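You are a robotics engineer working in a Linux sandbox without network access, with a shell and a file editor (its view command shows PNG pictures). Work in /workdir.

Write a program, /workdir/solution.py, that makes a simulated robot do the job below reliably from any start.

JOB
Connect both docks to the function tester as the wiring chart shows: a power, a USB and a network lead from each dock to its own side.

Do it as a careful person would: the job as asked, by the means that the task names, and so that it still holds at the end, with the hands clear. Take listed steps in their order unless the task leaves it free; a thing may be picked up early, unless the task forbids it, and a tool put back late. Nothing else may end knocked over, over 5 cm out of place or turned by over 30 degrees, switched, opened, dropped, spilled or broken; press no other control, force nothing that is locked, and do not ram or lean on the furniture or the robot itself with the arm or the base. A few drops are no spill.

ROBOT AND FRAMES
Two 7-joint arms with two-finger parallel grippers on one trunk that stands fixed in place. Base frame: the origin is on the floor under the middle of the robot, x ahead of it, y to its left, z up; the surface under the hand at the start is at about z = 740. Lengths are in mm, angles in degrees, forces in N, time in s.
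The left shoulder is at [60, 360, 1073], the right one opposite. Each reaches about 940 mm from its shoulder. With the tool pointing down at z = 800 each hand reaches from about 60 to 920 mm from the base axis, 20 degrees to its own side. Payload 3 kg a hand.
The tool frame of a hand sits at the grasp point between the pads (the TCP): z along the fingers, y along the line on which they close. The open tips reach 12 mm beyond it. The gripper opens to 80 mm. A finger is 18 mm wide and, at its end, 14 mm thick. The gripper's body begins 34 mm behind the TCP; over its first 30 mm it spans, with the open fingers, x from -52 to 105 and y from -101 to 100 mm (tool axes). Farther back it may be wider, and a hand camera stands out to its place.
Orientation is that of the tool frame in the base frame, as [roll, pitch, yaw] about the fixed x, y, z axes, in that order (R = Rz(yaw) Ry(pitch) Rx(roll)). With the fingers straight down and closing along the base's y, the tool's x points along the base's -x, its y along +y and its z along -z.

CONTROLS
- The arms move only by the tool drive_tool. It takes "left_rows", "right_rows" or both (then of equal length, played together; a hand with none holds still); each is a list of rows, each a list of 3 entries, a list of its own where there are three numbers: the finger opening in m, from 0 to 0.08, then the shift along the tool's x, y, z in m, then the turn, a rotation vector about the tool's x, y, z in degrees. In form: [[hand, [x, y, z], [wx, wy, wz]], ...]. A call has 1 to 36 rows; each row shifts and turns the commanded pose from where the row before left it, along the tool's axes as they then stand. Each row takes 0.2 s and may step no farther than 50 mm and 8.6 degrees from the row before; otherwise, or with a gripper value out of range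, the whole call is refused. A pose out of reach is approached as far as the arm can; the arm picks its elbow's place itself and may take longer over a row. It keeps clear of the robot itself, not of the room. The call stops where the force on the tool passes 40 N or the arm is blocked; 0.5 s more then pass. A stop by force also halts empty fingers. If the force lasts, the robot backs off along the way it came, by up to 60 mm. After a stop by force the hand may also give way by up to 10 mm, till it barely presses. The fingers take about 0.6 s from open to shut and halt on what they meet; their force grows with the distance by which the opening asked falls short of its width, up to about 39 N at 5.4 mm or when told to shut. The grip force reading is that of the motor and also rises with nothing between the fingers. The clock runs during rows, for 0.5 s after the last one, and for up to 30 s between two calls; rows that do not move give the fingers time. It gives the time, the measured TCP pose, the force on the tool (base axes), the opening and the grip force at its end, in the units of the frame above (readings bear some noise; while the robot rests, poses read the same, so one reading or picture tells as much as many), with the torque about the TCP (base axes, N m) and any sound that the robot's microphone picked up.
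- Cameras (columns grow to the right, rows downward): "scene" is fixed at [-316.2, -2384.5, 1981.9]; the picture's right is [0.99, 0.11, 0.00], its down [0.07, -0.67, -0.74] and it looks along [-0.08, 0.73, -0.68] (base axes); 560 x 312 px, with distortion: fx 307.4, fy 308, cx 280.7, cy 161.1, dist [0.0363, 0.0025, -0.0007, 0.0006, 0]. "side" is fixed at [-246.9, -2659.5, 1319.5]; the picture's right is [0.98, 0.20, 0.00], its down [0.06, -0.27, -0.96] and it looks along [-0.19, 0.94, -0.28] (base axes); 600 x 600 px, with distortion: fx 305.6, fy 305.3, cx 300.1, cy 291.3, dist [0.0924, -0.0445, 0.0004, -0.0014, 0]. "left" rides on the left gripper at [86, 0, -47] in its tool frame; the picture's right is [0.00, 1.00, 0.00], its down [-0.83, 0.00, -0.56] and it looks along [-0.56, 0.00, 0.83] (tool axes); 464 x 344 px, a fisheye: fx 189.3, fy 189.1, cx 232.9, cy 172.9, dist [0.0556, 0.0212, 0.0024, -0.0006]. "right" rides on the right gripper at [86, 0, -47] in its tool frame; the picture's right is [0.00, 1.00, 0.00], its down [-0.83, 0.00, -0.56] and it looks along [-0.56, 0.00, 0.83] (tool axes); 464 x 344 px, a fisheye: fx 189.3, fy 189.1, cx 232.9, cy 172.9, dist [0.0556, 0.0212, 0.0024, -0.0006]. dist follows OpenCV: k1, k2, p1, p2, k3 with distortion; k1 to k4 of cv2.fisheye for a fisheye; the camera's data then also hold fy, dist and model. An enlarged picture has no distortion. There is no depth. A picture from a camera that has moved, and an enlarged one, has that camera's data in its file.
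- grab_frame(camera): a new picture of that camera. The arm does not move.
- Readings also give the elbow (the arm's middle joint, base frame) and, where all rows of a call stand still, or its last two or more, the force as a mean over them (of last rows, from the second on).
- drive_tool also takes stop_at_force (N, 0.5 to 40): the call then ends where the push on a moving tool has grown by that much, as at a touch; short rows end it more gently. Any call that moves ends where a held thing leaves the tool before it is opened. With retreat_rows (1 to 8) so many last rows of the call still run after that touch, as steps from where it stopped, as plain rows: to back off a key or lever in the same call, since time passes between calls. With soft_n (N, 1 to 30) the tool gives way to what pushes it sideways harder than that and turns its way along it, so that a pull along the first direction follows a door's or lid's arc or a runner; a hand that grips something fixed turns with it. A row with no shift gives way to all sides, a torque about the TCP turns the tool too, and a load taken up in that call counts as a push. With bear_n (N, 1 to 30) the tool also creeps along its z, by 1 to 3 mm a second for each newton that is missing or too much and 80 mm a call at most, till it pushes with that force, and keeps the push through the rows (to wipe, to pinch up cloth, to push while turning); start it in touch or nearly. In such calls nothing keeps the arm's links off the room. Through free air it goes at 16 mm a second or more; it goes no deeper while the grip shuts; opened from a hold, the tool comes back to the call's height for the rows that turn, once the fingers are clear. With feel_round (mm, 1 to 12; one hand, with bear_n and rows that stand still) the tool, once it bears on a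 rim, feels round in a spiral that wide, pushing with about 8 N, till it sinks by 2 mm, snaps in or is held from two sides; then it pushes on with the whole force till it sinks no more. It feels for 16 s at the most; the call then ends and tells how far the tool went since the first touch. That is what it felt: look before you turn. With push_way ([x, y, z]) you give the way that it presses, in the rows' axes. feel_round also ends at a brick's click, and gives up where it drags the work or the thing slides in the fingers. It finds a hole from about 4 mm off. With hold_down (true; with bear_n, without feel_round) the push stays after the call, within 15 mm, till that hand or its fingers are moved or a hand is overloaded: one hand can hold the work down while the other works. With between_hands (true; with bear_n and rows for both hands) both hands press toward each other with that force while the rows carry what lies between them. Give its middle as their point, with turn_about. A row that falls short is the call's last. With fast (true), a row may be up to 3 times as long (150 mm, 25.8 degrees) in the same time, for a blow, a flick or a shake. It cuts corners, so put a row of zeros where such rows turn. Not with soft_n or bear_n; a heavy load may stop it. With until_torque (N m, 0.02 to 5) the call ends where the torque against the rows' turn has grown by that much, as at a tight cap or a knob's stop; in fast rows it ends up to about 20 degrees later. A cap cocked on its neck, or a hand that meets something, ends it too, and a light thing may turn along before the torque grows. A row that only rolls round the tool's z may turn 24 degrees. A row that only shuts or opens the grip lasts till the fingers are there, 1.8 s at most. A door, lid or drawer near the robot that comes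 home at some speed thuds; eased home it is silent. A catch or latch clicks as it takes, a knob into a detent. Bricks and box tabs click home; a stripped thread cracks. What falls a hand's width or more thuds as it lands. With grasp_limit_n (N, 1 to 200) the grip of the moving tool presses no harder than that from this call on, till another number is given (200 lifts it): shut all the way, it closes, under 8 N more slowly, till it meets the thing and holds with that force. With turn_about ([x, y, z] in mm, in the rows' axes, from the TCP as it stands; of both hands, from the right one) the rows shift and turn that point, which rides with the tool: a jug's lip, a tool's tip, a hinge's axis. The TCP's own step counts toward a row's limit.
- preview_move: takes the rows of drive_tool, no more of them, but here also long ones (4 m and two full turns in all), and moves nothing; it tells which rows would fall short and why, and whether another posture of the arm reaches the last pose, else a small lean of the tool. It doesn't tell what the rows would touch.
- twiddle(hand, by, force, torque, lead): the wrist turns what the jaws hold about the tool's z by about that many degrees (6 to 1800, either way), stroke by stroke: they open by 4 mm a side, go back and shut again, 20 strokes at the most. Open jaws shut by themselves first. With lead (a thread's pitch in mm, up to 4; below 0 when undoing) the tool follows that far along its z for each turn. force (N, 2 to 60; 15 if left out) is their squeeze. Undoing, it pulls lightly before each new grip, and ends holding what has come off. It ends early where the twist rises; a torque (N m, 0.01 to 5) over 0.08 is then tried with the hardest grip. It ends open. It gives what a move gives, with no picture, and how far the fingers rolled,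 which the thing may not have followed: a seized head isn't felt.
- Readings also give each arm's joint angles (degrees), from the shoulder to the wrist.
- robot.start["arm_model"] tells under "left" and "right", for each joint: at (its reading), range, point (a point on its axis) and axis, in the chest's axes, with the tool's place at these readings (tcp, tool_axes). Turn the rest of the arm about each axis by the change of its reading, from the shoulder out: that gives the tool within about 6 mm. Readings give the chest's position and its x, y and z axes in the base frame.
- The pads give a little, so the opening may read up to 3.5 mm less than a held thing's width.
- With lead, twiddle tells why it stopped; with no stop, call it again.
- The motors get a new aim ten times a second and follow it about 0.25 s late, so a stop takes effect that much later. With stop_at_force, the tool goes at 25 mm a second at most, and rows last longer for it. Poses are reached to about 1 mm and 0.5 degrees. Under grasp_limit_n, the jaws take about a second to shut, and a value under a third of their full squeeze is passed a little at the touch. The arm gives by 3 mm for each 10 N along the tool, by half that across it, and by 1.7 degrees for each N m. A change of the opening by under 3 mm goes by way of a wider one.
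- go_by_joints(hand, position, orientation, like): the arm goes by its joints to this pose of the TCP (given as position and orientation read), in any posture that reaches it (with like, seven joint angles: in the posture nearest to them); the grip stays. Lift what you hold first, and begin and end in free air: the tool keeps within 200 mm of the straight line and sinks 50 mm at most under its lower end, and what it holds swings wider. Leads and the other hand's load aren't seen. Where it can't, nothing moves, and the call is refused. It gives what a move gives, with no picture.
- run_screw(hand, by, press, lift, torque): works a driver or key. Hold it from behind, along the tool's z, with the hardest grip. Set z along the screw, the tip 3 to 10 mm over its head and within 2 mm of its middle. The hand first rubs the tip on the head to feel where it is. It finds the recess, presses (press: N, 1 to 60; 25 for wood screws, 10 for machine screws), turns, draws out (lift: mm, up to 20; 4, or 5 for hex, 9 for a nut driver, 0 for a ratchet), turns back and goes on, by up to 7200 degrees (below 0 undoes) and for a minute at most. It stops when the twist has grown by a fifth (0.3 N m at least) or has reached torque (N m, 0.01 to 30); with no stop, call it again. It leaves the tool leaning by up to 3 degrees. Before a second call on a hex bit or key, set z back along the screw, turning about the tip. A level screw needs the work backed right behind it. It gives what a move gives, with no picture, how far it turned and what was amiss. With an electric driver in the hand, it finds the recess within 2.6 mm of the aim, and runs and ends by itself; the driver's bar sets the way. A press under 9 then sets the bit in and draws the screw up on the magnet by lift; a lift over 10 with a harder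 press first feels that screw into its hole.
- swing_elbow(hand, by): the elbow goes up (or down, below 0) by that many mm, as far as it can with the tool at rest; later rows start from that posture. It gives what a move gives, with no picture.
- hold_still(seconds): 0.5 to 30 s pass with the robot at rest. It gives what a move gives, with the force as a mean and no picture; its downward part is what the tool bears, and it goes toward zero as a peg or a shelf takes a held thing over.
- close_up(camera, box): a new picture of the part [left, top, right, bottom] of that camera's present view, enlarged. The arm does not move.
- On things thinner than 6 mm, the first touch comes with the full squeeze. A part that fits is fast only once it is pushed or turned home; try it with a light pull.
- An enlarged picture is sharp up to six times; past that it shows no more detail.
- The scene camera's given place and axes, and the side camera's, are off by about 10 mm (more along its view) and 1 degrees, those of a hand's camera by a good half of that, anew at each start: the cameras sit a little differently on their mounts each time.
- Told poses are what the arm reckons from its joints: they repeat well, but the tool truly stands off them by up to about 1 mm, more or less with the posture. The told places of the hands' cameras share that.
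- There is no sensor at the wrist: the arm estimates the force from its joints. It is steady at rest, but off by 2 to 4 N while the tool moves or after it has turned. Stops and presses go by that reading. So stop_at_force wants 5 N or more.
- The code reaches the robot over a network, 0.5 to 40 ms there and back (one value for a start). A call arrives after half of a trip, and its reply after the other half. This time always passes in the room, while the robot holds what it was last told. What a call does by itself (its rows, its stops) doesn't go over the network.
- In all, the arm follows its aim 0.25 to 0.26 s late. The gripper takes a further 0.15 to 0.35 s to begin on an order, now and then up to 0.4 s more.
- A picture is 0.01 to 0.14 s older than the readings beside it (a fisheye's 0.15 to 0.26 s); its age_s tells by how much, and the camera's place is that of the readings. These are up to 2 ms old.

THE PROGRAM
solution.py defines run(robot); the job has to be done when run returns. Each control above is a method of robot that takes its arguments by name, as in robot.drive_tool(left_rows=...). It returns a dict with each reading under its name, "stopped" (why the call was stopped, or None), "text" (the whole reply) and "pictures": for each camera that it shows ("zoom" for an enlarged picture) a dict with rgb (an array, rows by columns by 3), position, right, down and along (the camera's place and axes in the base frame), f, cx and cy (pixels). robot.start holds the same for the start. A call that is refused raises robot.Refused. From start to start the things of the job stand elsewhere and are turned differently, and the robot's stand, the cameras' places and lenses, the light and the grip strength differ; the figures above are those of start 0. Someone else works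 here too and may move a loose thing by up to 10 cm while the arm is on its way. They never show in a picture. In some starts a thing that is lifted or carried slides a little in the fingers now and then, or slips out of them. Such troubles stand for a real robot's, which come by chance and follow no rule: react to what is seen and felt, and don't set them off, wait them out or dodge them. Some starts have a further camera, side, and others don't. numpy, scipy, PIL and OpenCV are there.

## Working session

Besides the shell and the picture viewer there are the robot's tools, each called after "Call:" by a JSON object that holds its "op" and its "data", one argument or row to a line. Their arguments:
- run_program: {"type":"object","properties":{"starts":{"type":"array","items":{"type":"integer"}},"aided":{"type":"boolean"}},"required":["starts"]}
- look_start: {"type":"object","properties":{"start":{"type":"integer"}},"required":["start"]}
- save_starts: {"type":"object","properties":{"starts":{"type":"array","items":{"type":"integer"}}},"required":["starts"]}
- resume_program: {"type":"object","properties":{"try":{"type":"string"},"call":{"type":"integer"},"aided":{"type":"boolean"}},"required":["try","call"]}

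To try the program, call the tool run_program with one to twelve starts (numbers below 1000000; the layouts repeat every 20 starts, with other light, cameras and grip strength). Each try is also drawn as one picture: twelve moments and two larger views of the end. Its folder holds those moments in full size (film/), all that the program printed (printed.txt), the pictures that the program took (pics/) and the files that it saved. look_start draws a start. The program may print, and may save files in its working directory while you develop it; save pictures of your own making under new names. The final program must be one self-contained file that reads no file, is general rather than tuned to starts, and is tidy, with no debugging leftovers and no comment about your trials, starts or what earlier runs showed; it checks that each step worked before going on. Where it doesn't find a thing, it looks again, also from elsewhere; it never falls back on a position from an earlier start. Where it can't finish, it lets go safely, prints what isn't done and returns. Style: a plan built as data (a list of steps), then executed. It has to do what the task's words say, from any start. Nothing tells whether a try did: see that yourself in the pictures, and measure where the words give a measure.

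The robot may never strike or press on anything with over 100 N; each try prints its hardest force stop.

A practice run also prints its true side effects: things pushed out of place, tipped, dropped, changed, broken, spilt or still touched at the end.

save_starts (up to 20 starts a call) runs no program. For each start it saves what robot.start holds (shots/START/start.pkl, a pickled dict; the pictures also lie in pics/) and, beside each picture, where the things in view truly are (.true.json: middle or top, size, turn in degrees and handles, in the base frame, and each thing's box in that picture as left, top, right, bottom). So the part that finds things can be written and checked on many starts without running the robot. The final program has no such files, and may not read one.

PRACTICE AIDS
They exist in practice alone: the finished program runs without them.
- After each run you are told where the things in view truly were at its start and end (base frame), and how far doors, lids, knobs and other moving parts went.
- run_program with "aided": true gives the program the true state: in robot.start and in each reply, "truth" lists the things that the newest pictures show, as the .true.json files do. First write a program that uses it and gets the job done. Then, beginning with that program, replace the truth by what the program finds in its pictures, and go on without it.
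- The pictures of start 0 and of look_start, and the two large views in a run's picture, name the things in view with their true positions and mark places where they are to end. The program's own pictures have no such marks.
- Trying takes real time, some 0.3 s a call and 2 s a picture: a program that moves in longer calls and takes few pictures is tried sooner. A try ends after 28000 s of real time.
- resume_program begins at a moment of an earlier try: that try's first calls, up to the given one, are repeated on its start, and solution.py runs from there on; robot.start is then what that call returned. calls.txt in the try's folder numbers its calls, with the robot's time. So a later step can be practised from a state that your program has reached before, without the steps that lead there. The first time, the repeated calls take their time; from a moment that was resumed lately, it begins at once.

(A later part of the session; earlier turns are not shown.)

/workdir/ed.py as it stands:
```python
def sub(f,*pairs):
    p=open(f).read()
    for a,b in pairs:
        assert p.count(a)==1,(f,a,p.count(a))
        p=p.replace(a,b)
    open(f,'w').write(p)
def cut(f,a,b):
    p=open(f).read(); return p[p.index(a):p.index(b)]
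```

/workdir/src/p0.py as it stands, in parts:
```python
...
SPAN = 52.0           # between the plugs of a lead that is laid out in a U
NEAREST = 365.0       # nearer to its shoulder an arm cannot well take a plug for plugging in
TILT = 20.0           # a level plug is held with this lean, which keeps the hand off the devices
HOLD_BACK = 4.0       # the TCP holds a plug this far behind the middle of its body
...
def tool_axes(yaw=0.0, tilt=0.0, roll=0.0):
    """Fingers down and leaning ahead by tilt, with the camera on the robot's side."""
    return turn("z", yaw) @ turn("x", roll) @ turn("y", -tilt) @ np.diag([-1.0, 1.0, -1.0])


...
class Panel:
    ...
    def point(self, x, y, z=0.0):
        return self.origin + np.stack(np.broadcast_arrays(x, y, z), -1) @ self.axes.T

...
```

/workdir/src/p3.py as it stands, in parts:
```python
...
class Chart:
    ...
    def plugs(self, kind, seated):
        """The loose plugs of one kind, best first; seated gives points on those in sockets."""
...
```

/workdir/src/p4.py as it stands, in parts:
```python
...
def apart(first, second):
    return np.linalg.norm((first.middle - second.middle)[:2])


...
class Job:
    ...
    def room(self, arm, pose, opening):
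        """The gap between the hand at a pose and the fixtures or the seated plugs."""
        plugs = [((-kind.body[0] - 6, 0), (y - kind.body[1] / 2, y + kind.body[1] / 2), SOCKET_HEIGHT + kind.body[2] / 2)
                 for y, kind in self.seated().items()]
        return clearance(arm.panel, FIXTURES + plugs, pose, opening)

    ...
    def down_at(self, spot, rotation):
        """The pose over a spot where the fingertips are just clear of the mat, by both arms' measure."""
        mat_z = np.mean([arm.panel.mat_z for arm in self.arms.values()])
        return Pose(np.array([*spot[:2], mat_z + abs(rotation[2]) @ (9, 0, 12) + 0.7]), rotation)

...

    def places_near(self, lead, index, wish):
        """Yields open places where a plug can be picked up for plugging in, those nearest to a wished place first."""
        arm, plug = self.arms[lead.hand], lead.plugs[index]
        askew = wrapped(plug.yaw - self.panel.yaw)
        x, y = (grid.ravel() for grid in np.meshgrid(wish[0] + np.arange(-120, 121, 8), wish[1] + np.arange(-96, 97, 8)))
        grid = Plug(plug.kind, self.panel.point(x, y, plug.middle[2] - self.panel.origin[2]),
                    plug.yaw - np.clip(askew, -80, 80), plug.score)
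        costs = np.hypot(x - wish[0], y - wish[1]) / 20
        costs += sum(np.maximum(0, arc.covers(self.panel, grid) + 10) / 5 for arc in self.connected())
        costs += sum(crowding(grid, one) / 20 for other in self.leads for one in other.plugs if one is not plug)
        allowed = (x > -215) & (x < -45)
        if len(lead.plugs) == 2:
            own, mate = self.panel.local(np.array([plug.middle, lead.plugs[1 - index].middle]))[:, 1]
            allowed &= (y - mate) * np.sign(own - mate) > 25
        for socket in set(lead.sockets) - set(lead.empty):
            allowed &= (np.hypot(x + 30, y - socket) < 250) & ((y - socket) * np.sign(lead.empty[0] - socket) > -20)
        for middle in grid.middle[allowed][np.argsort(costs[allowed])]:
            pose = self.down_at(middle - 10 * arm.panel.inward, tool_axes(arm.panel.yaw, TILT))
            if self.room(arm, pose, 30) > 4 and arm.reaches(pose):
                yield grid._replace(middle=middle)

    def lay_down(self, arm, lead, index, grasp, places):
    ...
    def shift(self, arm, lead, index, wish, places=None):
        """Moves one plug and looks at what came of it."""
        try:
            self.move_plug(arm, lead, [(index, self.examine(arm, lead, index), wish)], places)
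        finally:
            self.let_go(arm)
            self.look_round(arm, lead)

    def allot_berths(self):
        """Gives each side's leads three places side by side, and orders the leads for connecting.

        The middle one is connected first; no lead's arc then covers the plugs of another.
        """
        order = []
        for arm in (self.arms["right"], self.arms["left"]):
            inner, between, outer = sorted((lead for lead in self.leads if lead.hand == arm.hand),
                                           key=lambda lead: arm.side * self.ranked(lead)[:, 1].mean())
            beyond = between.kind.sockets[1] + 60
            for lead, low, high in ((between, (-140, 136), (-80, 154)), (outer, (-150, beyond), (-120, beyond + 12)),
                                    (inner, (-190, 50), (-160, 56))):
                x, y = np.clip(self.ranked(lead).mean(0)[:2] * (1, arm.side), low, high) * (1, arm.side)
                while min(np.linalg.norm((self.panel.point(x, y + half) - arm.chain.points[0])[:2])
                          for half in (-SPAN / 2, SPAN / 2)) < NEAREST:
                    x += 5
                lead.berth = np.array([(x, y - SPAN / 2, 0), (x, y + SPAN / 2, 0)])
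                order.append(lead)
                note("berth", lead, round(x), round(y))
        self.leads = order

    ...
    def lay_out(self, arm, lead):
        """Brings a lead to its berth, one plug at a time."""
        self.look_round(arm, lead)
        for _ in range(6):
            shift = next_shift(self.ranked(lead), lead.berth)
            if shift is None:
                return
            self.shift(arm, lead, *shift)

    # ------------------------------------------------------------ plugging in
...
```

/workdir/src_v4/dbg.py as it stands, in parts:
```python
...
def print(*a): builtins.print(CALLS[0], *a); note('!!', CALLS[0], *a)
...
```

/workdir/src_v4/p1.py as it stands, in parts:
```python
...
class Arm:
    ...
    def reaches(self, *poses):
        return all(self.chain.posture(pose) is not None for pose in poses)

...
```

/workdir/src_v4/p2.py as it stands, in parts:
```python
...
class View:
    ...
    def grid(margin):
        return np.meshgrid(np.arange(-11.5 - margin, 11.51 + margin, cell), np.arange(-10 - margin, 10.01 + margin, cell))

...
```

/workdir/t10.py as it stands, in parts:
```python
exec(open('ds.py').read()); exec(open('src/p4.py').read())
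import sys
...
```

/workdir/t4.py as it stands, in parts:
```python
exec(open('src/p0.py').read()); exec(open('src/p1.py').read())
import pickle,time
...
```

```bash
cd /workdir && cat t23.py && cat src/dbg.py && cat lh.sh && cat src/p2.py src/p3.py
```

```text
from t19 import *
for run in sys.argv[1:]:
    job,charts=stock(run); job.active=job.arms['right']; job.allot_berths(); s=job.next_swap()
    print(run,'swap' if s else '', end=' ')
    for l in job.astray():
        print('\n   ',l,brief(job.panel,l.plugs),'berth',l.berth.mean(0)[:2].round(),end=': ')
        for k in range(6):
            sh=next_shift(job.ranked(l),l.berth)
            if not sh: break
            pl=next(job.places_near(l,*sh),None)
            if pl is None: print('NONE',end=''); break
            l.plugs[sh[0]]=pl; print('%d(%d,%d)'%(sh[0],*job.panel.local(pl.middle)[:2]),end=' ')
    print(' left:',[str(l) for l in job.astray()])


import builtins
np.set_printoptions(precision=2, suppress=True, linewidth=200)
LOG = open('log.txt', 'w'); CALLS = [0]
def note(*a): builtins.print(*a, file=LOG, flush=True)
def print(*a): builtins.print(CALLS[0], *a); note('!!', CALLS[0], *a)
def note_job(job):
    robot = job.arms['left'].robot
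    def wrap(name):
        f = getattr(robot, name)
        def g(**k):
            CALLS[0] += 1
            r = f(**k)
            if name == 'close_up': note('    pic', CALLS[0])
            return r
        setattr(robot, name, g)
    for name in ('drive_tool', 'go_by_joints', 'hold_still', 'close_up', 'grab_frame'): wrap(name)
def note_reply(arm, r):
    ex = [l[:130] for l in r['text'].split('\n') if not l.startswith(('left_','right_','clock','chest','left joints','right joints','stopped','heard: snap','the left tool went','the right tool went','stops so far'))]
    st = r['stopped'] or ''
    if ex or (st and 'as much as was asked' not in st and 'it sank' not in st): note('   *', CALLS[0], arm.hand[0], arm.pose.position, 'F', arm.force, 'w', arm.width, st[:75], ex or '')
def brief(panel, plugs): return ' '.join('(%.0f,%.0f %.0f° %.2f)' % (*panel.local(p.middle)[:2], wrapped(p.yaw), p.score) for p in plugs)
sh lg.sh $1 ${2:-130} | grep -v "held:\|push:\|feel:\|^stock\|^calib" | sed 's/ lead//; s/np.int64//g; s/\.0\([],:]\)/\1/g; s/\[-*[0-9. -]*\] True \[.*\]/ok/' | tr '\n' '|' | sed 's/|  grasp:/ G/g; s/|  bear://g; s/|  lay down at/ L/g' | tr '|' '\n'

# ---------------------------------------------------------------- pictures

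class View:
    """A picture with its camera; mount is the measured shift and turn of the camera on its bracket."""

    def __init__(self, picture, mount):
        self.picture = picture
        self.rgb = picture["rgb"].astype(np.float32)
        self.remount(mount)

    def remount(self, mount):
        axes = np.stack([self.picture[name] for name in ("right", "down", "along")], 1)
        self.origin = self.picture["position"] + axes @ mount[:3]
        self.axes = axes @ cv2.Rodrigues(np.radians(mount[3:]))[0]

    def project(self, points):
        seen, lens = (np.asarray(points, float) - self.origin) @ self.axes, self.picture
        if lens.get("model") == "fisheye":
            radius = np.hypot(seen[..., 0], seen[..., 1]) + 1e-9
            angle = np.arctan2(radius, seen[..., 2])
            bent = angle * (1 + sum(k * angle ** (2 * n + 2) for n, k in enumerate(lens["dist"])))
            scale = np.where(angle < 1.15, bent, 9.0) / radius
        else:
            scale = 1 / np.maximum(seen[..., 2], 1e-3)
        return np.stack([lens["cx"] + lens["f"] * seen[..., 0] * scale,
                         lens["cy"] + lens.get("fy", lens["f"]) * seen[..., 1] * scale], -1)

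    def sample(self, points, image=None):
        """The picture's values at a two-dimensional array of points; NaN outside of it."""
        pixels = np.clip(self.project(points), -9, 9999).astype(np.float32)
        return cv2.remap(self.rgb if image is None else image, pixels[..., 0], pixels[..., 1],
                         cv2.INTER_LINEAR, borderValue=(np.nan,) * 3)

    def pixel_size(self, point):
        return np.linalg.norm(point - self.origin) / self.picture["f"]


def locate_panel(view):
    """A rough place of the panel, from the pattern of its red and yellow socket labels."""
    red, green, blue = np.moveaxis(cv2.GaussianBlur(view.rgb, (0, 0), 1.0), -1, 0)
    total = red + green + blue + 30
    labels = {"power": np.clip((red - np.maximum(green, blue)) / total, 0, 0.2),
              "network": np.clip((np.minimum(red, green) - blue) / total, 0, 0.2)}
    x, y = np.meshgrid(np.arange(450, 880, 3.0), np.arange(-250, 250, 3.0))
    grid = np.stack([x, y, np.full_like(x, BENCH_Z + SOCKET_HEIGHT)], -1)
    best, panel = 1.8, None
    for yaw in range(-12, 13):
        score = sum(np.nan_to_num(view.sample(grid + heading(yaw + 90) * (side * offset + rim), tint))
                    for name, tint in labels.items() for offset in KINDS[name].sockets
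                    for side in (1, -1) for rim in (-8, 8))
        if score.max() > best:
            best, panel = score.max(), Panel(*grid.reshape(-1, 3)[score.argmax()], yaw)
    if panel is None:
        raise Trouble("the sockets are not in view")
    return panel


def locate_hole(view, panel, offset, kind, reach):
    """The middle of an empty socket within reach of where the panel puts it, or None."""
    cell = 0.25

    def grid(margin):
        return np.meshgrid(np.arange(-11.5 - margin, 11.51 + margin, cell), np.arange(-10 - margin, 10.01 + margin, cell))

    y, z = grid(0)
    wide, high = kind.hole
    outside = np.hypot(y, z) - wide if wide == high else np.maximum(abs(y) - wide, abs(z) - high)
    pattern = np.clip(0.5 + outside / 0.8, 0, 1).astype(np.float32)
    y, z = grid(reach)
    patch = view.sample(panel.point(0.0, offset + y, z))[..., 0]
    if np.isnan(patch).mean() > 0.3:
        return None
    score = cv2.matchTemplate(np.nan_to_num(patch, nan=float(np.nanmean(patch))), pattern, cv2.TM_CCOEFF_NORMED)
    row, column = np.unravel_index(score.argmax(), score.shape)
    if score.max() < 0.75 or not (0 < row < len(score) - 1 and 0 < column < len(score) - 1):
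        return None

    def peak(index, before, at, after):
        return (index + 0.5 * (before - after) / (before - 2 * at + after)) * cell - reach

    return panel.point(0.0, offset + peak(column, *score[row, column - 1:column + 2]),
                       peak(row, *score[row - 1:row + 2, column]))


def calibrate(views, panel, side):
    """Fits the camera's mount and the panel's place to the sockets of one side, seen from many ways."""
    sockets = [(side * offset, kind) for kind in KINDS.values() for offset in kind.sockets]
    fit = np.concatenate([np.zeros(6), panel.origin, [panel.yaw]])

    def apply(values):
        for view in views:
            view.remount(values[:6])
        return Panel(*values[6:])

    for reach in (11, 4, 2):
        panel = apply(fit)
        holes = [(view, offset, locate_hole(view, panel, offset, kind, reach))
                 for view in views for offset, kind in sockets]
        seen = [(view, offset, view.project(hole)) for view, offset, hole in holes if hole is not None]
        if len(seen) < 3 * len(sockets):
            raise Trouble("too few sockets were seen")

        def misfit(values):
            trial = apply(values)
            errors = [(view.project(trial.point(0.0, offset)) - pixel) * view.pixel_size(trial.origin)
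                      for view, offset, pixel in seen]
            return np.concatenate(errors + [values[:3] / 50, values[3:6] / 5])

        result = least_squares(misfit, fit, loss="soft_l1", f_scale=0.3)
        fit = result.x
    note("calibrated", len(seen), fit, round(np.std(result.fun[:-6]), 2))
    if np.median(abs(result.fun)) > 0.5:
        raise Trouble("the sockets do not fit the panel's layout")
    return fit[:6], Panel(*fit[6:])


# ---------------------------------------------------------------- leads and plugs in pictures

def mat_brightness(rgb):
    pixels = rgb.reshape(-1, 3)
    greens = pixels[pixels[:, 0] < 0.8 * pixels[:, 1], 1]
    if len(greens) < 200:
        raise Trouble("the mat is not in view")
    return np.median(greens)


def tints(rgb, sheen):
    """How surely each pixel has each lead's colour; rgb and sheen are in units of the mat's brightness."""
    red, green, blue = np.moveaxis(rgb, -1, 0)
    signs = {"power": (red - 1.5 * green + 0.5 * blue - 0.25) / 0.3,
             "network": (green - blue - 0.35) / 0.4,
             "USB": (np.minimum(red, blue) - 0.6 * sheen - 0.95) / 0.4}
    return {name: np.clip(0.5 + np.nan_to_num(sign, nan=-1.0), 0, 1).astype(np.float32)
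            for name, sign in signs.items()}


def patch(middle, yaw, along, across):
    """A level grid of points round a middle, turned by yaw."""
    along, across = np.meshgrid(along, across)
    return middle + np.stack([along, across, 0 * along], -1) @ turn("z", yaw).T


class Chart:
    """The mat as one picture shows it, redrawn from straight above with one cell to the mm."""

    def __init__(self, panel, view, middle, reach):
        self.panel, self.view = panel, view
        x, y, _ = panel.local(middle)
        self.x, self.y = np.meshgrid(x + np.arange(-reach, reach), y + np.arange(-reach, reach), indexing="ij")
        self.points = panel.point(self.x, self.y, 7 - SOCKET_HEIGHT)
        rgb = view.sample(self.points)
        eye = panel.local(view.origin)
        share = 70 / (eye[2] + SOCKET_HEIGHT)  # of the line of sight, where it is as high as the docks
        behind_dock = (self.x > 0) & (abs(self.y + share * (eye[1] - self.y)) < 283) & (self.x + share * (eye[0] - self.x) > 0)
        self.seen = on_mat(self.x, self.y) & ~behind_dock & ~np.isnan(rgb[..., 0])
        self.brightness = mat_brightness(rgb[self.seen])
        rgb = rgb / self.brightness
        self.sheen = cv2.medianBlur(np.where(self.seen, 80 * rgb[..., 0], 45).clip(0, 255).astype(np.uint8), 61) / 80
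        self.tints = {name: tint * self.seen for name, tint in tints(rgb, self.sheen).items()}
        self.cables = np.max(list(self.tints.values()), axis=0)

    def at(self, layer, points):
        """A layer's values under a two-dimensional array of points."""
        cells = (self.panel.local(points)[..., :2] - (self.x[0, 0], self.y[0, 0])).astype(np.float32)
        return cv2.remap(np.asarray(layer, np.float32), cells[..., 1], cells[..., 0], cv2.INTER_LINEAR)

    def covered_by(self, plug, margin):
        """The cells under a plug's body and nose."""
        along, across, _ = np.moveaxis((self.points - plug.middle) @ turn("z", plug.yaw), -1, 0)
        length, width, _ = np.array(plug.kind.body) / 2 + margin
        return (along > -length) & (along < length + plug.kind.nose[0]) & (abs(across) < width)

    def plugs(self, kind, seated):
        """The loose plugs of one kind, best first; seated gives points on those in sockets."""
        tint = self.tints[kind.name]
        spots = self.points[cv2.blur(tint, (7, 7)) > 0.75][:30000]
        for point in seated:
            ray = point - self.view.origin
            shadow = point + ray * (self.points[0, 0, 2] - point[2]) / ray[2]
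            spots = spots[np.linalg.norm(spots - shadow, axis=1) > 16]
        if not len(spots):
            return []
        spots[:, 2] = self.panel.mat_z + kind.body[2] / 2
        length, width, _ = np.array(kind.body) / 2
        grid = patch(np.zeros(3), 0, np.arange(-36, 36.1, 1.5), np.arange(-15, 15.1, 1.5))
        along, side = grid[..., 0], abs(grid[..., 1])
        parts = ((1.0, (abs(along) < length - 1) & (side < width - 1)),
                 (0.4, (along < -length) & (side < 1)),
                 (-0.4, (abs(along) < length) & (side > width + 2) & (side < width + 6)),
                 (-0.3, (along < -length - 2) & (along > -length - 12) & (side > 5) & (side < width + 4)),
                 (-0.2, (along > length + 2) & (along < length + 8) & (side < width)),
                 (-0.3, (along > length + kind.nose[0] + 2) & (side < 5)))
        weights = sum(weight * part / part.sum() for weight, part in parts)
        grid, weights, yaws = grid[weights != 0], weights[weights != 0], np.arange(-180.0, 180.0, 6.0)
        scores = np.array([self.at(tint, spots[:, None] + grid @ turn("z", yaw).T) @ weights for yaw in yaws])
        found = []
        while scores.max() > 0.8:
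            which, spot = np.unravel_index(scores.argmax(), scores.shape)
            found.append(self.traced(Plug(kind, spots[spot], yaws[which], scores.max())))
            offsets = abs((spots - spots[spot]) @ turn("z", yaws[which]))
            scores[:, (offsets[:, 0] < 28) & (offsets[:, 1] < 11)] = 0
        return found

    def traced(self, plug):
        """The plug with the course of its cable, which is followed under other cables too."""
        own = self.tints[plug.kind.name]
        guide = np.maximum(own, 0.4 * self.cables)
        point, yaw, course = plug.middle - (plug.kind.body[0] / 2 + 4) * heading(plug.yaw), plug.yaw, []
        bends = np.arange(-24, 25, 3)
        while len(course) < 50:
            ways = np.array([heading(yaw + bend) for bend in bends])
            ahead = self.at(guide, point - ways[:, None] * np.arange(2, 15)[:, None]).mean(1) - (bends / 90) ** 2
            if ahead.max() < 0.25 or (len(course) > 8 and max(link.shown for link in course[-8:]) < 0.5):
                break
            yaw += np.average(bends, weights=ahead > 0.93 * ahead.max())
            point = point - LINK * heading(yaw)
            across = self.at(own, patch(point, yaw, np.arange(-2.5, 2.6, 0.5), np.arange(-3.5, 3.6, 0.5)))
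            course.append(Link(point, yaw, across.sum(0).min() * 0.5 / CABLE))
        while course and course[-1].shown < 0.5:
            course.pop()
        return plug._replace(course=course)


def crossings(plug, other):
    """Where a plug's cable crosses that of another, the nearest place first."""
    if min(len(plug.course), len(other.course)) < 2:
        return []
    first, second = (np.array([complex(*link.point[:2]) for link in one.course]) for one in (plug, other))
    one, two, gap = np.diff(first)[:, None], np.diff(second), second[:-1] - first[:-1, None]
    skew = (one.conj() * two).imag + 1e-9
    shares = (gap.conj() * two).imag / skew, (gap.conj() * one).imag / skew
    found = []
    for places in np.argwhere(np.all([(share >= 0) & (share < 1) for share in shares], axis=0)):
        mine, theirs = (min(link.shown for link in end.course[max(place - 2, 0):place + 4])
                        for end, place in zip((plug, other), places))
        if min(mine, theirs) < HIDDEN:
            found.append(Crossing(*places, mine > theirs))
    return found


def outside(view, points, pixels):
    """How far the pixels lie outside the outline of a convex solid, in mm at the solid."""
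    image = view.project(points)
    hull = image[cv2.convexHull(image.astype(np.float32), returnPoints=False)[:, 0]]
    edges = np.roll(hull, -1, axis=0) - hull
    normals = edges[:, ::-1] * (1, -1) / (np.linalg.norm(edges, axis=1, keepdims=True) + 1e-9)
    return (pixels @ normals.T - (hull * normals).sum(1)).max(-1) * view.pixel_size(points.mean(0))


def fit_plug(chart, plug, alike):
    """Fits the outline of a lying plug to the picture behind a chart; alike are other plugs of its colour."""
    kind, view, rounding = plug.kind, chart.view, 1.5
    length, width, height = kind.body
    body = corners((rounding - length / 2, length / 2 - rounding), width - 2 * rounding, height - 2 * rounding)
    boot = np.vstack([corners([-length / 2], 3.4, 3.4), corners([-length / 2 - 9], 1.6, 1.6)])
    nose = corners((length / 2 + 2, length / 2 + kind.nose[0]), *kind.nose[1:])
    cable = corners((-length / 2 - 10, -length / 2 - 25), 5, 5)
    grid = patch(plug.middle, plug.yaw, np.arange(-28, 28, 0.4), np.arange(-22, 22, 0.4))
    colours = tints(view.sample(grid) / chart.brightness, chart.at(chart.sheen, grid))
    pixels, tint = view.project(grid).reshape(-1, 2), colours.pop(kind.name).ravel()
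    hidden = sum(colours.values()).ravel() > 0.3
    for other in alike:
        hidden |= chart.at(chart.covered_by(other, 2.0), grid).ravel() > 0.5

    def distance(values, solid, pixels):
        return outside(view, plug.middle + (*values[:2], 0) + solid @ turn("z", plug.yaw + values[2]).T, pixels)

    values = np.zeros(4)
    for softness in (2.0, 0.6):
        used = ((abs(distance(values, body, pixels) - rounding) < 1 + 2.5 * softness) & ~hidden
                & (distance(values, nose, pixels) > 0) & (distance(values, cable, pixels) > 0))

        def misfit(values):
            gap = np.minimum(distance(values, body, pixels[used]), distance(values, boot, pixels[used]))
            drawn = 0.5 + 0.5 * np.tanh((rounding + values[3] - gap) / softness)
            return np.concatenate([drawn - tint[used], values * (0.2, 0.2, 0.1, 5)])

        result = least_squares(misfit, values, loss="soft_l1", f_scale=0.5, max_nfev=25)
        values = result.x
    return chart.traced(Plug(kind, plug.middle + (*values[:2], 0), plug.yaw + values[2], np.mean(abs(result.fun) < 0.5)))


def held_frame(pose):
    """The axes that a level plug has in the fingers."""
    return pose.rotation @ tool_axes(0, TILT).T


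def measure_held(shots, kind, height):
    """The height of a held plug's tip above the TCP and its pitch, or None where its edges are not seen.

    The shots have different backgrounds, so only the plug's own edges are the same in all of them.
    """
    length, width, thickness = kind.body
    offsets = np.arange(-7, 7, 0.05)

    def edge(along, across, z):
        y, z = np.meshgrid(across, z + offsets)
        points = np.stack([np.full_like(y, HOLD_BACK + along), y, z], -1)
        profiles = []
        for view, pose in shots:
            rgb = cv2.GaussianBlur(view.sample(pose.position + points @ held_frame(pose).T), (0, 0), 1.5)
            ahead, behind = np.roll(rgb, -2, axis=0), np.roll(rgb, 2, axis=0)
            contrast = (ahead - behind) / (ahead + behind + 40).mean(-1, keepdims=True)
            profiles.append(np.nan_to_num(np.linalg.norm(contrast.mean(1), axis=-1)) * (abs(offsets) < 6.8))
        return np.minimum(np.median(profiles, axis=0), 4 * np.min(profiles, axis=0))

    front = edge(length / 2 - 1.3, np.arange(2.5 - width / 2, width / 2 - 2.5, 0.1), height + thickness / 2)
    if front.max() < 0.08:
        return None
    lift = offsets[front.argmax()]
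    rear = np.minimum(*(edge(1 - length / 2, side * np.arange(3.2, width / 2 - 1.2, 0.1), height + lift - thickness / 2)
                        for side in (1, -1)))
    weighted = rear / (1 + (offsets / 3) ** 2)
    slope = -offsets[weighted.argmax()] / (length - 2.3) if rear[weighted.argmax()] > 0.05 else 0.0
    note("  held: lift %.1f (%.2f) pitch %.1f (%.2f)" % (lift, front.max(), np.degrees(slope), rear[weighted.argmax()]))
    return height + lift + slope * (1.3 + kind.nose[0]), np.degrees(np.arctan(slope))


def seating_gap(view, panel, kind, offset):
    """How far a plug stands out from its seat, seen from above; None where no plug shows there."""
    length, width, height = kind.body
    cell, start = 0.25, 8.0
    y, x = np.meshgrid(np.arange(-width / 2 - 3, width / 2 + 3, cell), -np.arange(start, length + 16, cell))
    colours = tints(view.sample(panel.point(x, offset + y, height / 2 - 0.5)) / mat_brightness(view.rgb), 0.6)
    on_body = colours.pop(kind.name).sum(1) * cell > (width + 7) / 2
    crossed = sum(colours.values()).sum(1) * cell > 2
    tally = np.cumsum(np.where(on_body, cell, -cell * ~crossed))
    return start + cell * (tally.argmax() + 1) - length if tally.max() > 6 else None
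```

```bash
cd /workdir && cat > e1.py <<'EOF'
from ed import *
sub('src/p4.py',
('''        for middle in grid.middle[allowed][np.argsort(costs[allowed])]:
            pose = self.down_at(middle - 10 * arm.panel.inward, tool_axes(arm.panel.yaw, TILT))
            if self.room(arm, pose, 30) > 4 and arm.reaches(pose):
                yield grid._replace(middle=middle)
''','''        for middle in grid.middle[allowed][np.argsort(costs[allowed])]:
            if self.is_handy(arm, middle):
                yield grid._replace(middle=middle)
'''),
('''    def places_near(self, lead, index, wish):
''','''    def is_handy(self, arm, middle):
        """Tells whether a plug that lies there and points at the panel can be picked up for plugging in."""
        pose = self.down_at(middle - 10 * arm.panel.inward, tool_axes(arm.panel.yaw, TILT))
        return self.room(arm, pose, 30) > 4 and arm.reaches(pose)

    def places_near(self, lead, index, wish):
'''),
('''                while min(np.linalg.norm((self.panel.point(x, y + half) - arm.chain.points[0])[:2])
                          for half in (-SPAN / 2, SPAN / 2)) < NEAREST:
                    x += 5
''','''                while x < -70 and not all(self.is_handy(arm, self.panel.point(x, y + half)) for half in (-SPAN / 2, SPAN / 2)):
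                    x += 5
'''),
('''            if shift is None:
                return
            self.shift(arm, lead, *shift)
''','''            place = shift and next(self.places_near(lead, *shift), None)
            if not place or apart(place, lead.plugs[shift[0]]) < 12:
                return
            self.shift(arm, lead, *shift)
'''))
sub('src/p0.py',('''NEAREST = 365.0       # nearer to its shoulder an arm cannot well take a plug for plugging in
''',''))
sub('t23.py',("            if pl is None: print('NONE',end=''); break\n","            if pl is None or apart(pl,l.plugs[sh[0]])<12: print('NONE',end=''); break\n"))
EOF
python3 e1.py && sh build.sh && ls runs 2>/dev/null | tail -20; ls; cat t19.py | head -30
```

```text
017_start14
017_start3
017_start4
017_start5
018_start0
018_start1
018_start14
018_start15
018_start16
018_start18
018_start2
018_start6
019_start12
019_start14
019_start16
019_start18
019_start6
019_start7
019_start8
019_start9
__pycache__
base.py
build.sh
cal.py
dev.py
ds.py
e1.py
e2.py
e3.py
e4.py
e5.py
e6.py
e7.py
ed.py
gj.py
kin.py
last.sh
lay.py
lg.sh
lh.sh
montage.py
pan.json
pics
pics.py
runs
shots
solution.py
src
src_v1
src_v3
src_v4
start0
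t1.py
t10.py
t11.py
t12.py
t13.py
t14.py
t15.py
t16.py
t17.py
t18.py
t19.py
t2.py
t20.py
t21.py
t22.py
t23.py
t3.py
t4.py
t5.py
t6.py
t7.py
t8.py
t9.py
v
vis.py
from t18 import *
def note(*a): pass
import t16; t16.note=note
def stock(run):
    job,vs=stock_views(run); charts=[]
    for k,(arm,v) in enumerate(vs):
        x,y,_=LOOKOUTS[k%3]
        c=Chart(arm.panel,v,arm.panel.point(x+60,arm.side*y,-SOCKET_HEIGHT),220); charts.append(c)
        job.sightings=merged(job.sightings+[p for p in job.loose_plugs(c) if p.score>0.95])
    job.share_out(); return job,charts
def mosaic(job,charts,s=1.3):
    yy,xx=np.meshgrid(np.arange(400,-400,-s),np.arange(70,-310,-s)); pts=job.panel.point(xx,yy,7-SOCKET_HEIGHT)
    im=np.zeros(pts.shape); best=np.full(xx.shape,1e9)
    for c in charts:
        a=c.view.sample(pts); d=np.linalg.norm(pts-c.view.origin,axis=-1)+1e10*np.isnan(a[...,0]); m=d<best; im[m]=a[m]; best[m]=d[m]
    px=lambda p:(int(round((400-job.panel.local(p)[1])/s)),int(round((70-job.panel.local(p)[0])/s)))
    return show(im),px
if __name__=='__main__':
    ims=[];labs=[]
    for run in sys.argv[1:]:
        job,charts=stock(run); im,px=mosaic(job,charts)
        print(run,[len(p.course) for l in job.leads for p in l.plugs])
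        for l in job.leads:
            for p in l.plugs:
                for k in p.course: cv2.circle(im,px(k.point),1,(255,0,255) if k.shown>.5 else (0,0,0),-1)
        for a,b in combinations(job.leads,2):
            c=[[(int(i),'+' if t else '-',float(m),float(h)) for i,t,m,h in crossings(p,q)] for p in a.plugs for q in b.plugs]
            if any(c): print('   ',a,'/',b,' | '.join(' '.join('%d%s(%.1f,%.1f)'%x for x in cc) for cc in c))
        ims.append(im); labs.append(run)
    montage(ims,'v/a.png',2,1,labs)
```

```bash
cd /workdir && timeout 560 python3 t23.py 019_start14 019_start18 019_start12 018_start1 2>&1 | tail -40
```

```text
019_start14 swap 
    right power lead (-55,-184 0° 1.40) (-56,-131 0° 1.40) berth [ -80. -154.]: 0(-79,-180) 1(-80,-127) 
    right network lead (24,-368 -30° 1.39) (46,-321 -30° 1.34) berth [ -90. -256.]: 1(-51,-264) 0(-74,-306) 1(-89,-230) 0(-90,-282) 
    left USB lead (-149,240 24° 1.39) (-172,287 24° 1.39) berth [-70. 316.]: 1(-69,337) 0(-70,290) 
    left power lead (-61,36 12° 1.40) (-62,87 12° 1.39) berth [-160.   56.]: 0(-146,30) 1(-160,74) 
    right USB lead (-95,-71 -18° 1.38) (-81,-21 -18° 1.39) berth [-160.  -50.]: 1(-160,-24) 0(-160,-76)  left: []
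019_start18  
    right network lead (42,-363 12° 1.38) (32,-312 12° 1.38) berth [ -90. -256.]: 1(-46,-266) 0(-74,-308) 1(-90,-230) 0(-90,-282) 
    right USB lead (-58,-86 -30° 1.40) (-34,-41 -30° 1.40) berth [-160.  -56.]: 1(-142,-30) 0(-159,-82) 
    left USB lead (-136,246 -18° 1.36) (-122,295 -18° 1.36) berth [-69. 316.]: 1(-61,342) 0(-69,290) 
    left power lead (-70,16 -12° 1.40) (-60,68 -6° 1.40) berth [-160.   50.]: 1(-154,75) 0(-160,24)  left: []
019_start12  
    right network lead (-72,-263 -24° 1.40) (-71,-220 -12° 1.39) berth [-120. -244.]: 1(-112,-226) 0(-119,-270) 
    right USB lead (-56,-54 -12° 1.40) (-46,-4 -12° 1.40) berth [-160.  -50.]: 1(-138,-11) 0(-160,-76) 
    left USB lead (-69,247 -24° 1.37) (-46,293 -24° 1.37) berth [-120.  316.]: 1(-120,342) 0(-120,290) 
    left power lead (-91,45 -24° 1.40) (-70,94 -18° 1.40) berth [-160.   56.]: 1(-160,87) 0(-160,30)  left: []
018_start1 swap 
    right network lead (-135,-297 -36° 1.40) (-105,-254 -36° 1.40) berth [ -90. -256.]: 0(-81,-296) 1(-90,-230) 
    right USB lead (-90,-90 -24° 1.39) (-72,-40 -18° 1.40) berth [-160.  -56.]: 1(-160,-30) 0(-160,-82) 
    left USB lead (-51,246 18° 1.37) (-66,295 12° 1.36) berth [-70. 316.]: 1(-70,342) 0(-69,290) 
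    left power lead (-76,37 -12° 1.40) (-63,87 -12° 1.40) berth [-160.   56.]: 1(-160,82) 0(-160,30)  left: []
```

Call:
{"op": "run_program", "data": {
  "starts": [14,12,18,1,13,17,19,3]
}}

```text
start 14: the program ran to its end; ended at 1886 s after 1230 calls; force stops 0; side effects: none; picture: runs/020_start14/film.png
truly, at the start (base frame, mm): power lead middle [371.0, 56.0, 744.0]; power plug middle [469.0, 97.0, 746.0], turned -81.0 degrees; power plug middle [470.0, 46.0, 746.0], turned -79.0 degrees; usb lead middle [278.0, 232.0, 742.0]; usb plug middle [358.0, 297.0, 744.0], turned -66.0 degrees; usb plug middle [379.0, 250.0, 744.0], turned -66.0 degrees; network lead middle [288.0, 148.0, 743.0]; network plug middle [389.0, 176.0, 747.0], turned -89.0 degrees; network plug middle [390.0, 124.0, 747.0], turned -89.0 degrees; power lead middle [373.0, -149.0, 743.0]; power plug middle [472.0, -121.0, 746.0], turned -89.0 degrees; power plug middle [473.0, -173.0, 746.0], turned -89.0 degrees; usb lead middle [346.0, -7.0, 743.0]; usb plug middle [449.0, -10.0, 745.0], turned -105.0 degrees; usb plug middle [434.0, -60.0, 744.0], turned -106.0 degrees; network lead middle [482.0, -281.0, 743.0]
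truly, at the end (base frame, mm): power lead middle [488.0, 97.0, 785.0]; power plug middle [516.0, 194.0, 776.0], turned -90.0 degrees; power plug middle [514.0, 114.0, 775.0], turned -80.0 degrees; usb lead middle [424.0, 153.0, 758.0]; usb plug middle [516.0, 230.0, 776.0], turned -90.0 degrees; usb plug middle [516.0, 78.0, 775.0], turned -90.0 degrees; network lead middle [438.0, 154.0, 758.0]; network plug middle [519.0, 266.0, 776.0], turned -90.0 degrees; network plug middle [519.0, 42.0, 776.0], turned -90.0 degrees; power lead middle [419.0, -133.0, 759.0]; power plug middle [516.0, -94.0, 776.0], turned -90.0 degrees; power plug middle [516.0, -174.0, 776.0], turned -90.0 degrees; usb lead middle [466.0, -65.0, 781.0]; usb plug middle [481.0, -61.0, 755.0], turned -127.0 degrees; usb plug middle [513.0, -203.0, 777.0], turned -113.0 degrees; network lead middle [437.0, -135.0, 764.0]
1030 inspect left: not every plug was seen in its seat
1052 inspect left: not every plug was seen in its seat
1109 inspect left: the left power lead cannot be gripped safely
1123 inspect left: the left power lead cannot be gripped safely
1137 inspect left: the left power lead cannot be gripped safely
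1170 inspect right: the right USB lead cannot be gripped safely
1184 inspect right: the right USB lead cannot be gripped safely
1198 inspect right: the right USB lead cannot be gripped safely
1212 inspect right: the right USB lead cannot be gripped safely
1226 inspect right: the right USB lead cannot be gripped safely
1230 Not done: the right USB lead is not plugged in; the left power lead is not plugged in; inspect left; inspect right

start 12: the program ran to its end; ended at 1281 s after 829 calls; force stops 0; side effects: none; picture: runs/020_start12/film.png
truly, at the start (base frame, mm): power lead middle [502.0, 99.0, 743.0]; power plug middle [608.0, 104.0, 746.0], turned -111.0 degrees; power plug middle [589.0, 55.0, 746.0], turned -111.0 degrees; usb lead middle [530.0, 325.0, 742.0]; usb plug middle [631.0, 304.0, 744.0], turned -117.0 degrees; usb plug middle [608.0, 257.0, 744.0], turned -117.0 degrees; network lead middle [431.0, 156.0, 743.0]; network plug middle [531.0, 189.0, 747.0], turned -86.0 degrees; network plug middle [534.0, 137.0, 747.0], turned -86.0 degrees; power lead middle [479.0, -172.0, 745.0]; power plug middle [573.0, -127.0, 746.0], turned -77.0 degrees; power plug middle [581.0, -178.0, 746.0], turned -78.0 degrees; usb lead middle [531.0, 0.0, 742.0]; usb plug middle [633.0, 7.0, 744.0], turned -101.0 degrees; usb plug middle [623.0, -44.0, 744.0], turned -101.0 degrees; network lead middle [513.0, -207.0, 759.0]
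truly, at the end (base frame, mm): power lead middle [569.0, 145.0, 760.0]; power plug middle [666.0, 194.0, 776.0], turned -90.0 degrees; power plug middle [666.0, 114.0, 776.0], turned -90.0 degrees; usb lead middle [574.0, 155.0, 759.0]; usb plug middle [666.0, 230.0, 776.0], turned -90.0 degrees; usb plug middle [666.0, 78.0, 776.0], turned -90.0 degrees; network lead middle [588.0, 154.0, 760.0]; network plug middle [669.0, 266.0, 776.0], turned -90.0 degrees; network plug middle [669.0, 42.0, 776.0], turned -90.0 degrees; power lead middle [589.0, -107.0, 765.0]; power plug middle [666.0, -94.0, 776.0], turned -90.0 degrees; power plug middle [666.0, -174.0, 776.0], turned -90.0 degrees; usb lead middle [573.0, -132.0, 766.0]; usb plug middle [666.0, -58.0, 776.0], turned -90.0 degrees; usb plug middle [666.0, -209.0, 776.0], turned -90.0 degrees; network lead middle [588.0, -133.0, 769.0]
127 lay_out right network lead: the fingers shut to 13.5 mm instead of 15 mm
145 lay_out right network lead: the fingers shut to 13.3 mm instead of 15 mm
163 lay_out right network lead: the fingers shut to 13.3 mm instead of 15 mm
181 lay_out right network lead: the fingers shut to 13.3 mm instead of 15 mm
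365 lay_out right network lead: the fingers shut to 0.0 mm instead of 4 mm
386 lay_out right network lead: the fingers shut to 0.0 mm instead of 4 mm
829 All six leads are plugged in.

start 18: the program ran to its end; ended at 1331 s after 847 calls; force stops 0; side effects: none; picture: runs/020_start18/film.png
truly, at the start (base frame, mm): power lead middle [365.0, 69.0, 743.0]; power plug middle [468.0, 78.0, 746.0], turned -100.0 degrees; power plug middle [459.0, 27.0, 746.0], turned -100.0 degrees; usb lead middle [302.0, 311.0, 742.0]; usb plug middle [405.0, 308.0, 744.0], turned -106.0 degrees; usb plug middle [390.0, 258.0, 744.0], turned -106.0 degrees; network lead middle [290.0, 151.0, 743.0]; network plug middle [391.0, 182.0, 747.0], turned -88.0 degrees; network plug middle [393.0, 130.0, 747.0], turned -88.0 degrees; power lead middle [304.0, -93.0, 743.0]; power plug middle [406.0, -111.0, 746.0], turned -115.0 degrees; power plug middle [384.0, -158.0, 746.0], turned -115.0 degrees; usb lead middle [395.0, -6.0, 742.0]; usb plug middle [495.0, -29.0, 744.0], turned -118.0 degrees; usb plug middle [471.0, -75.0, 744.0], turned -118.0 degrees; network lead middle [467.0, -347.0, 743.0]
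truly, at the end (base frame, mm): power lead middle [419.0, 156.0, 760.0]; power plug middle [516.0, 194.0, 776.0], turned -90.0 degrees; power plug middle [516.0, 114.0, 776.0], turned -90.0 degrees; usb lead middle [424.0, 150.0, 759.0]; usb plug middle [516.0, 230.0, 776.0], turned -90.0 degrees; usb plug middle [516.0, 78.0, 776.0], turned -90.0 degrees; network lead middle [438.0, 154.0, 758.0]; network plug middle [519.0, 266.0, 776.0], turned -90.0 degrees; network plug middle [519.0, 42.0, 776.0], turned -90.0 degrees; power lead middle [419.0, -134.0, 758.0]; power plug middle [516.0, -94.0, 776.0], turned -90.0 degrees; power plug middle [516.0, -174.0, 776.0], turned -90.0 degrees; usb lead middle [424.0, -129.0, 764.0]; usb plug middle [516.0, -58.0, 776.0], turned -89.0 degrees; usb plug middle [516.0, -210.0, 776.0], turned -90.0 degrees; network lead middle [451.0, -135.0, 772.0]
847 All six leads are plugged in.

start 1: the program ran to its end; ended at 2484 s after 1524 calls; force stops 3, the hardest at 40 N; side effects: none; picture: runs/020_start1/film.png
truly, at the start (base frame, mm): power lead middle [364.0, 96.0, 743.0]; power plug middle [467.0, 96.0, 746.0], turned -104.0 degrees; power plug middle [454.0, 46.0, 746.0], turned -104.0 degrees; usb lead middle [374.0, 251.0, 745.0]; usb plug middle [462.0, 305.0, 744.0], turned -78.0 degrees; usb plug middle [477.0, 255.0, 744.0], turned -72.0 degrees; network lead middle [370.0, 222.0, 745.0]; network plug middle [471.0, 191.0, 747.0], turned -121.0 degrees; network plug middle [442.0, 145.0, 747.0], turned -122.0 degrees; power lead middle [361.0, -100.0, 743.0]; power plug middle [459.0, -133.0, 746.0], turned -123.0 degrees; power plug middle [430.0, -177.0, 746.0], turned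 -123.0 degrees; usb lead middle [353.0, -21.0, 742.0]; usb plug middle [456.0, -30.0, 744.0], turned -110.0 degrees; usb plug middle [438.0, -79.0, 744.0], turned -110.0 degrees; network lead middle [329.0, -207.0, 743.0]
truly, at the end (base frame, mm): power lead middle [421.0, 165.0, 759.0]; power plug middle [516.0, 194.0, 777.0], turned -90.0 degrees; power plug middle [516.0, 114.0, 776.0], turned -90.0 degrees; usb lead middle [413.0, 73.0, 761.0]; usb plug middle [453.0, 137.0, 754.0], turned -178.0 degrees; usb plug middle [516.0, 78.0, 776.0], turned -89.0 degrees; network lead middle [465.0, 164.0, 761.0]; network plug middle [519.0, 266.0, 776.0], turned 90.0 degrees; network plug middle [484.0, 90.0, 748.0], turned 94.0 degrees; power lead middle [419.0, -133.0, 758.0]; power plug middle [516.0, -94.0, 776.0], turned -90.0 degrees; power plug middle [516.0, -174.0, 776.0], turned -90.0 degrees; usb lead middle [423.0, -133.0, 764.0]; usb plug middle [516.0, -58.0, 776.0], turned -90.0 degrees; usb plug middle [516.0, -210.0, 776.0], turned -90.0 degrees; network lead middle [436.0, -134.0, 765.0]
431 lay_out left network lead: the fingers shut to 19.2 mm instead of 15 mm
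457 lay_out left network lead: the fingers shut to 19.2 mm instead of 15 mm
485 lay_out left network lead: the fingers shut to 13.4 mm instead of 15 mm
543 lay_out left network lead: the fingers shut to 13.4 mm instead of 15 mm
564 lay_out left network lead: the fingers shut to 13.4 mm instead of 15 mm
584 lay_out left network lead: the fingers shut to 13.4 mm instead of 15 mm
991 connect left network lead: the left network lead cannot be gripped safely
1009 connect left network lead: the fingers shut to 0.0 mm instead of 4 mm
1020 connect left network lead: the left network lead cannot be gripped safely
1026 connect left network lead: the left network lead cannot be gripped safely
1032 connect left network lead: the left network lead cannot be gripped safely
1038 connect left network lead: the left network lead cannot be gripped safely
1044 connect left network lead: the left network lead cannot be gripped safely
1050 connect left network lead: the left network lead cannot be gripped safely
1056 connect left network lead: the left network lead cannot be gripped safely
1062 connect left network lead: the left network lead cannot be gripped safely
1068 connect left network lead: the left network lead cannot be gripped safely
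1074 connect left network lead: the left network lead cannot be gripped safely
1132 connect left USB lead: the fingers shut to 0.0 mm instead of 17 mm
1151 connect left USB lead: the fingers shut to 0.0 mm instead of 17 mm
1170 connect left USB lead: the fingers shut to 0.0 mm instead of 17 mm
1181 connect left USB lead: the left USB lead cannot be gripped safely
1195 connect left USB lead: the fingers shut to 0.0 mm instead of 17 mm
1206 connect left USB lead: the left USB lead cannot be gripped safely
1212 connect left USB lead: the left USB lead cannot be gripped safely
1451 inspect left: the left network lead cannot be gripped safely
1465 inspect left: the left network lead cannot be gripped safely
1479 inspect left: the left network lead cannot be gripped safely
1493 inspect left: the left network lead cannot be gripped safely
1507 inspect left: the left network lead cannot be gripped safely
1524 Not done: the left network lead is not plugged in; inspect left

start 13: the program ran to its end; ended at 1267 s after 804 calls; force stops 0; side effects: none; picture: runs/020_start13/film.png
truly, at the start (base frame, mm): power lead middle [478.0, 67.0, 743.0]; power plug middle [575.0, 103.0, 746.0], turned -83.0 degrees; power plug middle [581.0, 52.0, 746.0], turned -84.0 degrees; usb lead middle [372.0, 195.0, 742.0]; usb plug middle [473.0, 219.0, 744.0], turned -92.0 degrees; usb plug middle [471.0, 167.0, 744.0], turned -92.0 degrees; network lead middle [468.0, 120.0, 748.0]; network plug middle [543.0, 191.0, 747.0], turned -59.0 degrees; network plug middle [570.0, 146.0, 747.0], turned -59.0 degrees; power lead middle [380.0, -130.0, 743.0]; power plug middle [476.0, -91.0, 746.0], turned -83.0 degrees; power plug middle [483.0, -143.0, 746.0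], turned -83.0 degrees; usb lead middle [443.0, 2.0, 742.0]; usb plug middle [546.0, 10.0, 744.0], turned -98.0 degrees; usb plug middle [537.0, -41.0, 744.0], turned -101.0 degrees; network lead middle [516.0, -362.0, 743.0]
truly, at the end (base frame, mm): power lead middle [519.0, 153.0, 760.0]; power plug middle [616.0, 194.0, 776.0], turned -90.0 degrees; power plug middle [616.0, 114.0, 776.0], turned -90.0 degrees; usb lead middle [524.0, 154.0, 759.0]; usb plug middle [616.0, 230.0, 776.0], turned -90.0 degrees; usb plug middle [616.0, 78.0, 776.0], turned -90.0 degrees; network lead middle [536.0, 155.0, 761.0]; network plug middle [619.0, 266.0, 775.0], turned -90.0 degrees; network plug middle [619.0, 42.0, 776.0], turned -90.0 degrees; power lead middle [521.0, -138.0, 756.0]; power plug middle [616.0, -94.0, 776.0], turned -90.0 degrees; power plug middle [616.0, -174.0, 776.0], turned -90.0 degrees; usb lead middle [524.0, -134.0, 762.0]; usb plug middle [616.0, -58.0, 776.0], turned -90.0 degrees; usb plug middle [616.0, -210.0, 776.0], turned -90.0 degrees; network lead middle [537.0, -135.0, 763.0]
804 All six leads are plugged in.

start 17: the program ran to its end; ended at 1960 s after 1354 calls; force stops 2, the hardest at 40 N; side effects: none; picture: runs/020_start17/film.png
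truly, at the start (base frame, mm): power lead middle [463.0, 42.0, 743.0]; power plug middle [558.0, 82.0, 746.0], turned -82.0 degrees; power plug middle [565.0, 30.0, 746.0], turned -82.0 degrees; usb lead middle [410.0, 219.0, 742.0]; usb plug middle [487.0, 287.0, 744.0], turned -63.0 degrees; usb plug middle [511.0, 241.0, 744.0], turned -66.0 degrees; network lead middle [427.0, 165.0, 744.0]; network plug middle [532.0, 178.0, 747.0], turned -96.0 degrees; network plug middle [524.0, 127.0, 747.0], turned -99.0 degrees; power lead middle [512.0, -153.0, 745.0]; power plug middle [618.0, -142.0, 746.0], turned -98.0 degrees; power plug middle [602.0, -194.0, 746.0], turned -94.0 degrees; usb lead middle [527.0, -118.0, 742.0]; usb plug middle [602.0, -47.0, 744.0], turned -61.0 degrees; usb plug middle [626.0, -93.0, 744.0], turned -62.0 degrees; network lead middle [471.0, -213.0, 743.0]
truly, at the end (base frame, mm): power lead middle [568.0, 155.0, 760.0]; power plug middle [666.0, 194.0, 776.0], turned -90.0 degrees; power plug middle [666.0, 114.0, 776.0], turned -90.0 degrees; usb lead middle [574.0, 154.0, 759.0]; usb plug middle [666.0, 230.0, 776.0], turned -90.0 degrees; usb plug middle [666.0, 78.0, 776.0], turned -90.0 degrees; network lead middle [588.0, 155.0, 759.0]; network plug middle [669.0, 266.0, 776.0], turned -90.0 degrees; network plug middle [669.0, 42.0, 776.0], turned -90.0 degrees; power lead middle [569.0, -129.0, 758.0]; power plug middle [666.0, -94.0, 776.0], turned -90.0 degrees; power plug middle [666.0, -173.0, 776.0], turned -91.0 degrees; usb lead middle [660.0, -112.0, 803.0]; usb plug middle [660.0, -62.0, 768.0], turned -80.0 degrees; usb plug middle [752.0, -61.0, 833.0], turned 83.0 degrees; network lead middle [586.0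, -132.0, 764.0]
543 connect right USB lead: the fingers shut to 0.0 mm instead of 4 mm
707 inspect right: the plug is no longer where it was
762 inspect right: the plug is no longer where it was
809 inspect right: the plug is no longer where it was
856 inspect right: the plug is no longer where it was
903 inspect right: the plug is no longer where it was
1162 inspect right: the plug is no longer where it was
1209 inspect right: the plug is no longer where it was
1256 inspect right: the plug is no longer where it was
1303 inspect right: the plug is no longer where it was
1350 inspect right: the plug is no longer where it was
1354 Not done: the right USB lead is not plugged in; inspect right; inspect right

start 19: the program ran to its end; ended at 1283 s after 832 calls; force stops 0; side effects: none; picture: runs/020_start19/film.png
truly, at the start (base frame, mm): power lead middle [473.0, 170.0, 743.0]; power plug middle [573.0, 195.0, 746.0], turned -91.0 degrees; power plug middle [572.0, 143.0, 746.0], turned -91.0 degrees; usb lead middle [405.0, 399.0, 742.0]; usb plug middle [506.0, 422.0, 744.0], turned -92.0 degrees; usb plug middle [504.0, 370.0, 744.0], turned -92.0 degrees; network lead middle [419.0, 319.0, 743.0]; network plug middle [524.0, 314.0, 747.0], turned -107.0 degrees; network plug middle [509.0, 265.0, 747.0], turned -107.0 degrees; power lead middle [480.0, -23.0, 743.0]; power plug middle [588.0, -24.0, 746.0], turned -123.0 degrees; power plug middle [560.0, -67.0, 746.0], turned -123.0 degrees; usb lead middle [427.0, 36.0, 742.0]; usb plug middle [528.0, 54.0, 744.0], turned -95.0 degrees; usb plug middle [524.0, 2.0, 744.0], turned -95.0 degrees; network lead middle [400.0, -197.0, 743.0]
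truly, at the end (base frame, mm): power lead middle [519.0, 255.0, 760.0]; power plug middle [616.0, 294.0, 776.0], turned -90.0 degrees; power plug middle [616.0, 214.0, 776.0], turned -90.0 degrees; usb lead middle [524.0, 254.0, 759.0]; usb plug middle [616.0, 330.0, 775.0], turned -90.0 degrees; usb plug middle [616.0, 178.0, 776.0], turned -90.0 degrees; network lead middle [538.0, 254.0, 759.0]; network plug middle [619.0, 366.0, 776.0], turned -90.0 degrees; network plug middle [619.0, 142.0, 776.0], turned -90.0 degrees; power lead middle [550.0, -80.0, 767.0]; power plug middle [616.0, 6.0, 776.0], turned -90.0 degrees; power plug middle [616.0, -74.0, 776.0], turned -90.0 degrees; usb lead middle [522.0, -34.0, 776.0]; usb plug middle [616.0, 42.0, 777.0], turned -90.0 degrees; usb plug middle [616.0, -110.0, 776.0], turned -90.0 degrees; network lead middle [538.0, -43.0, 775.0]
339 lay_out right USB lead: the fingers shut to 0.0 mm instead of 4 mm
832 All six leads are plugged in.

start 3: the program ran to its end; ended at 1803 s after 1125 calls; force stops 0; side effects: none; picture: runs/020_start3/film.png
truly, at the start (base frame, mm): power lead middle [517.0, 26.0, 747.0]; power plug middle [587.0, 100.0, 746.0], turned -57.0 degrees; power plug middle [615.0, 57.0, 746.0], turned -57.0 degrees; usb lead middle [541.0, 203.0, 742.0]; usb plug middle [640.0, 231.0, 744.0], turned -89.0 degrees; usb plug middle [642.0, 179.0, 744.0], turned -89.0 degrees; network lead middle [406.0, 84.0, 742.0]; network plug middle [505.0, 119.0, 747.0], turned -85.0 degrees; network plug middle [509.0, 67.0, 747.0], turned -85.0 degrees; power lead middle [394.0, -64.0, 741.0]; power plug middle [494.0, -38.0, 746.0], turned -90.0 degrees; power plug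 middle [494.0, -90.0, 746.0], turned -90.0 degrees; usb lead middle [519.0, -89.0, 744.0]; usb plug middle [622.0, -99.0, 744.0], turned -114.0 degrees; usb plug middle [601.0, -147.0, 744.0], turned -114.0 degrees; network lead middle [652.0, -373.0, 743.0]
truly, at the end (base frame, mm): power lead middle [581.0, 146.0, 765.0]; power plug middle [666.0, 194.0, 776.0], turned 90.0 degrees; power plug middle [666.0, 114.0, 776.0], turned 90.0 degrees; usb lead middle [573.0, 154.0, 758.0]; usb plug middle [665.0, 230.0, 775.0], turned -90.0 degrees; usb plug middle [666.0, 78.0, 776.0], turned -90.0 degrees; network lead middle [588.0, 155.0, 759.0]; network plug middle [669.0, 266.0, 776.0], turned -90.0 degrees; network plug middle [669.0, 42.0, 776.0], turned -90.0 degrees; power lead middle [568.0, -135.0, 762.0]; power plug middle [666.0, -94.0, 776.0], turned -90.0 degrees; power plug middle [666.0, -174.0, 775.0], turned -90.0 degrees; usb lead middle [575.0, -136.0, 757.0]; usb plug middle [666.0, -58.0, 776.0], turned -90.0 degrees; usb plug middle [666.0, -209.0, 776.0], turned -90.0 degrees; network lead middle [586.0, -141.0, 764.0]
755 connect right network lead: the fingers shut to 0.0 mm instead of 4 mm
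1125 All six leads are plugged in.
```

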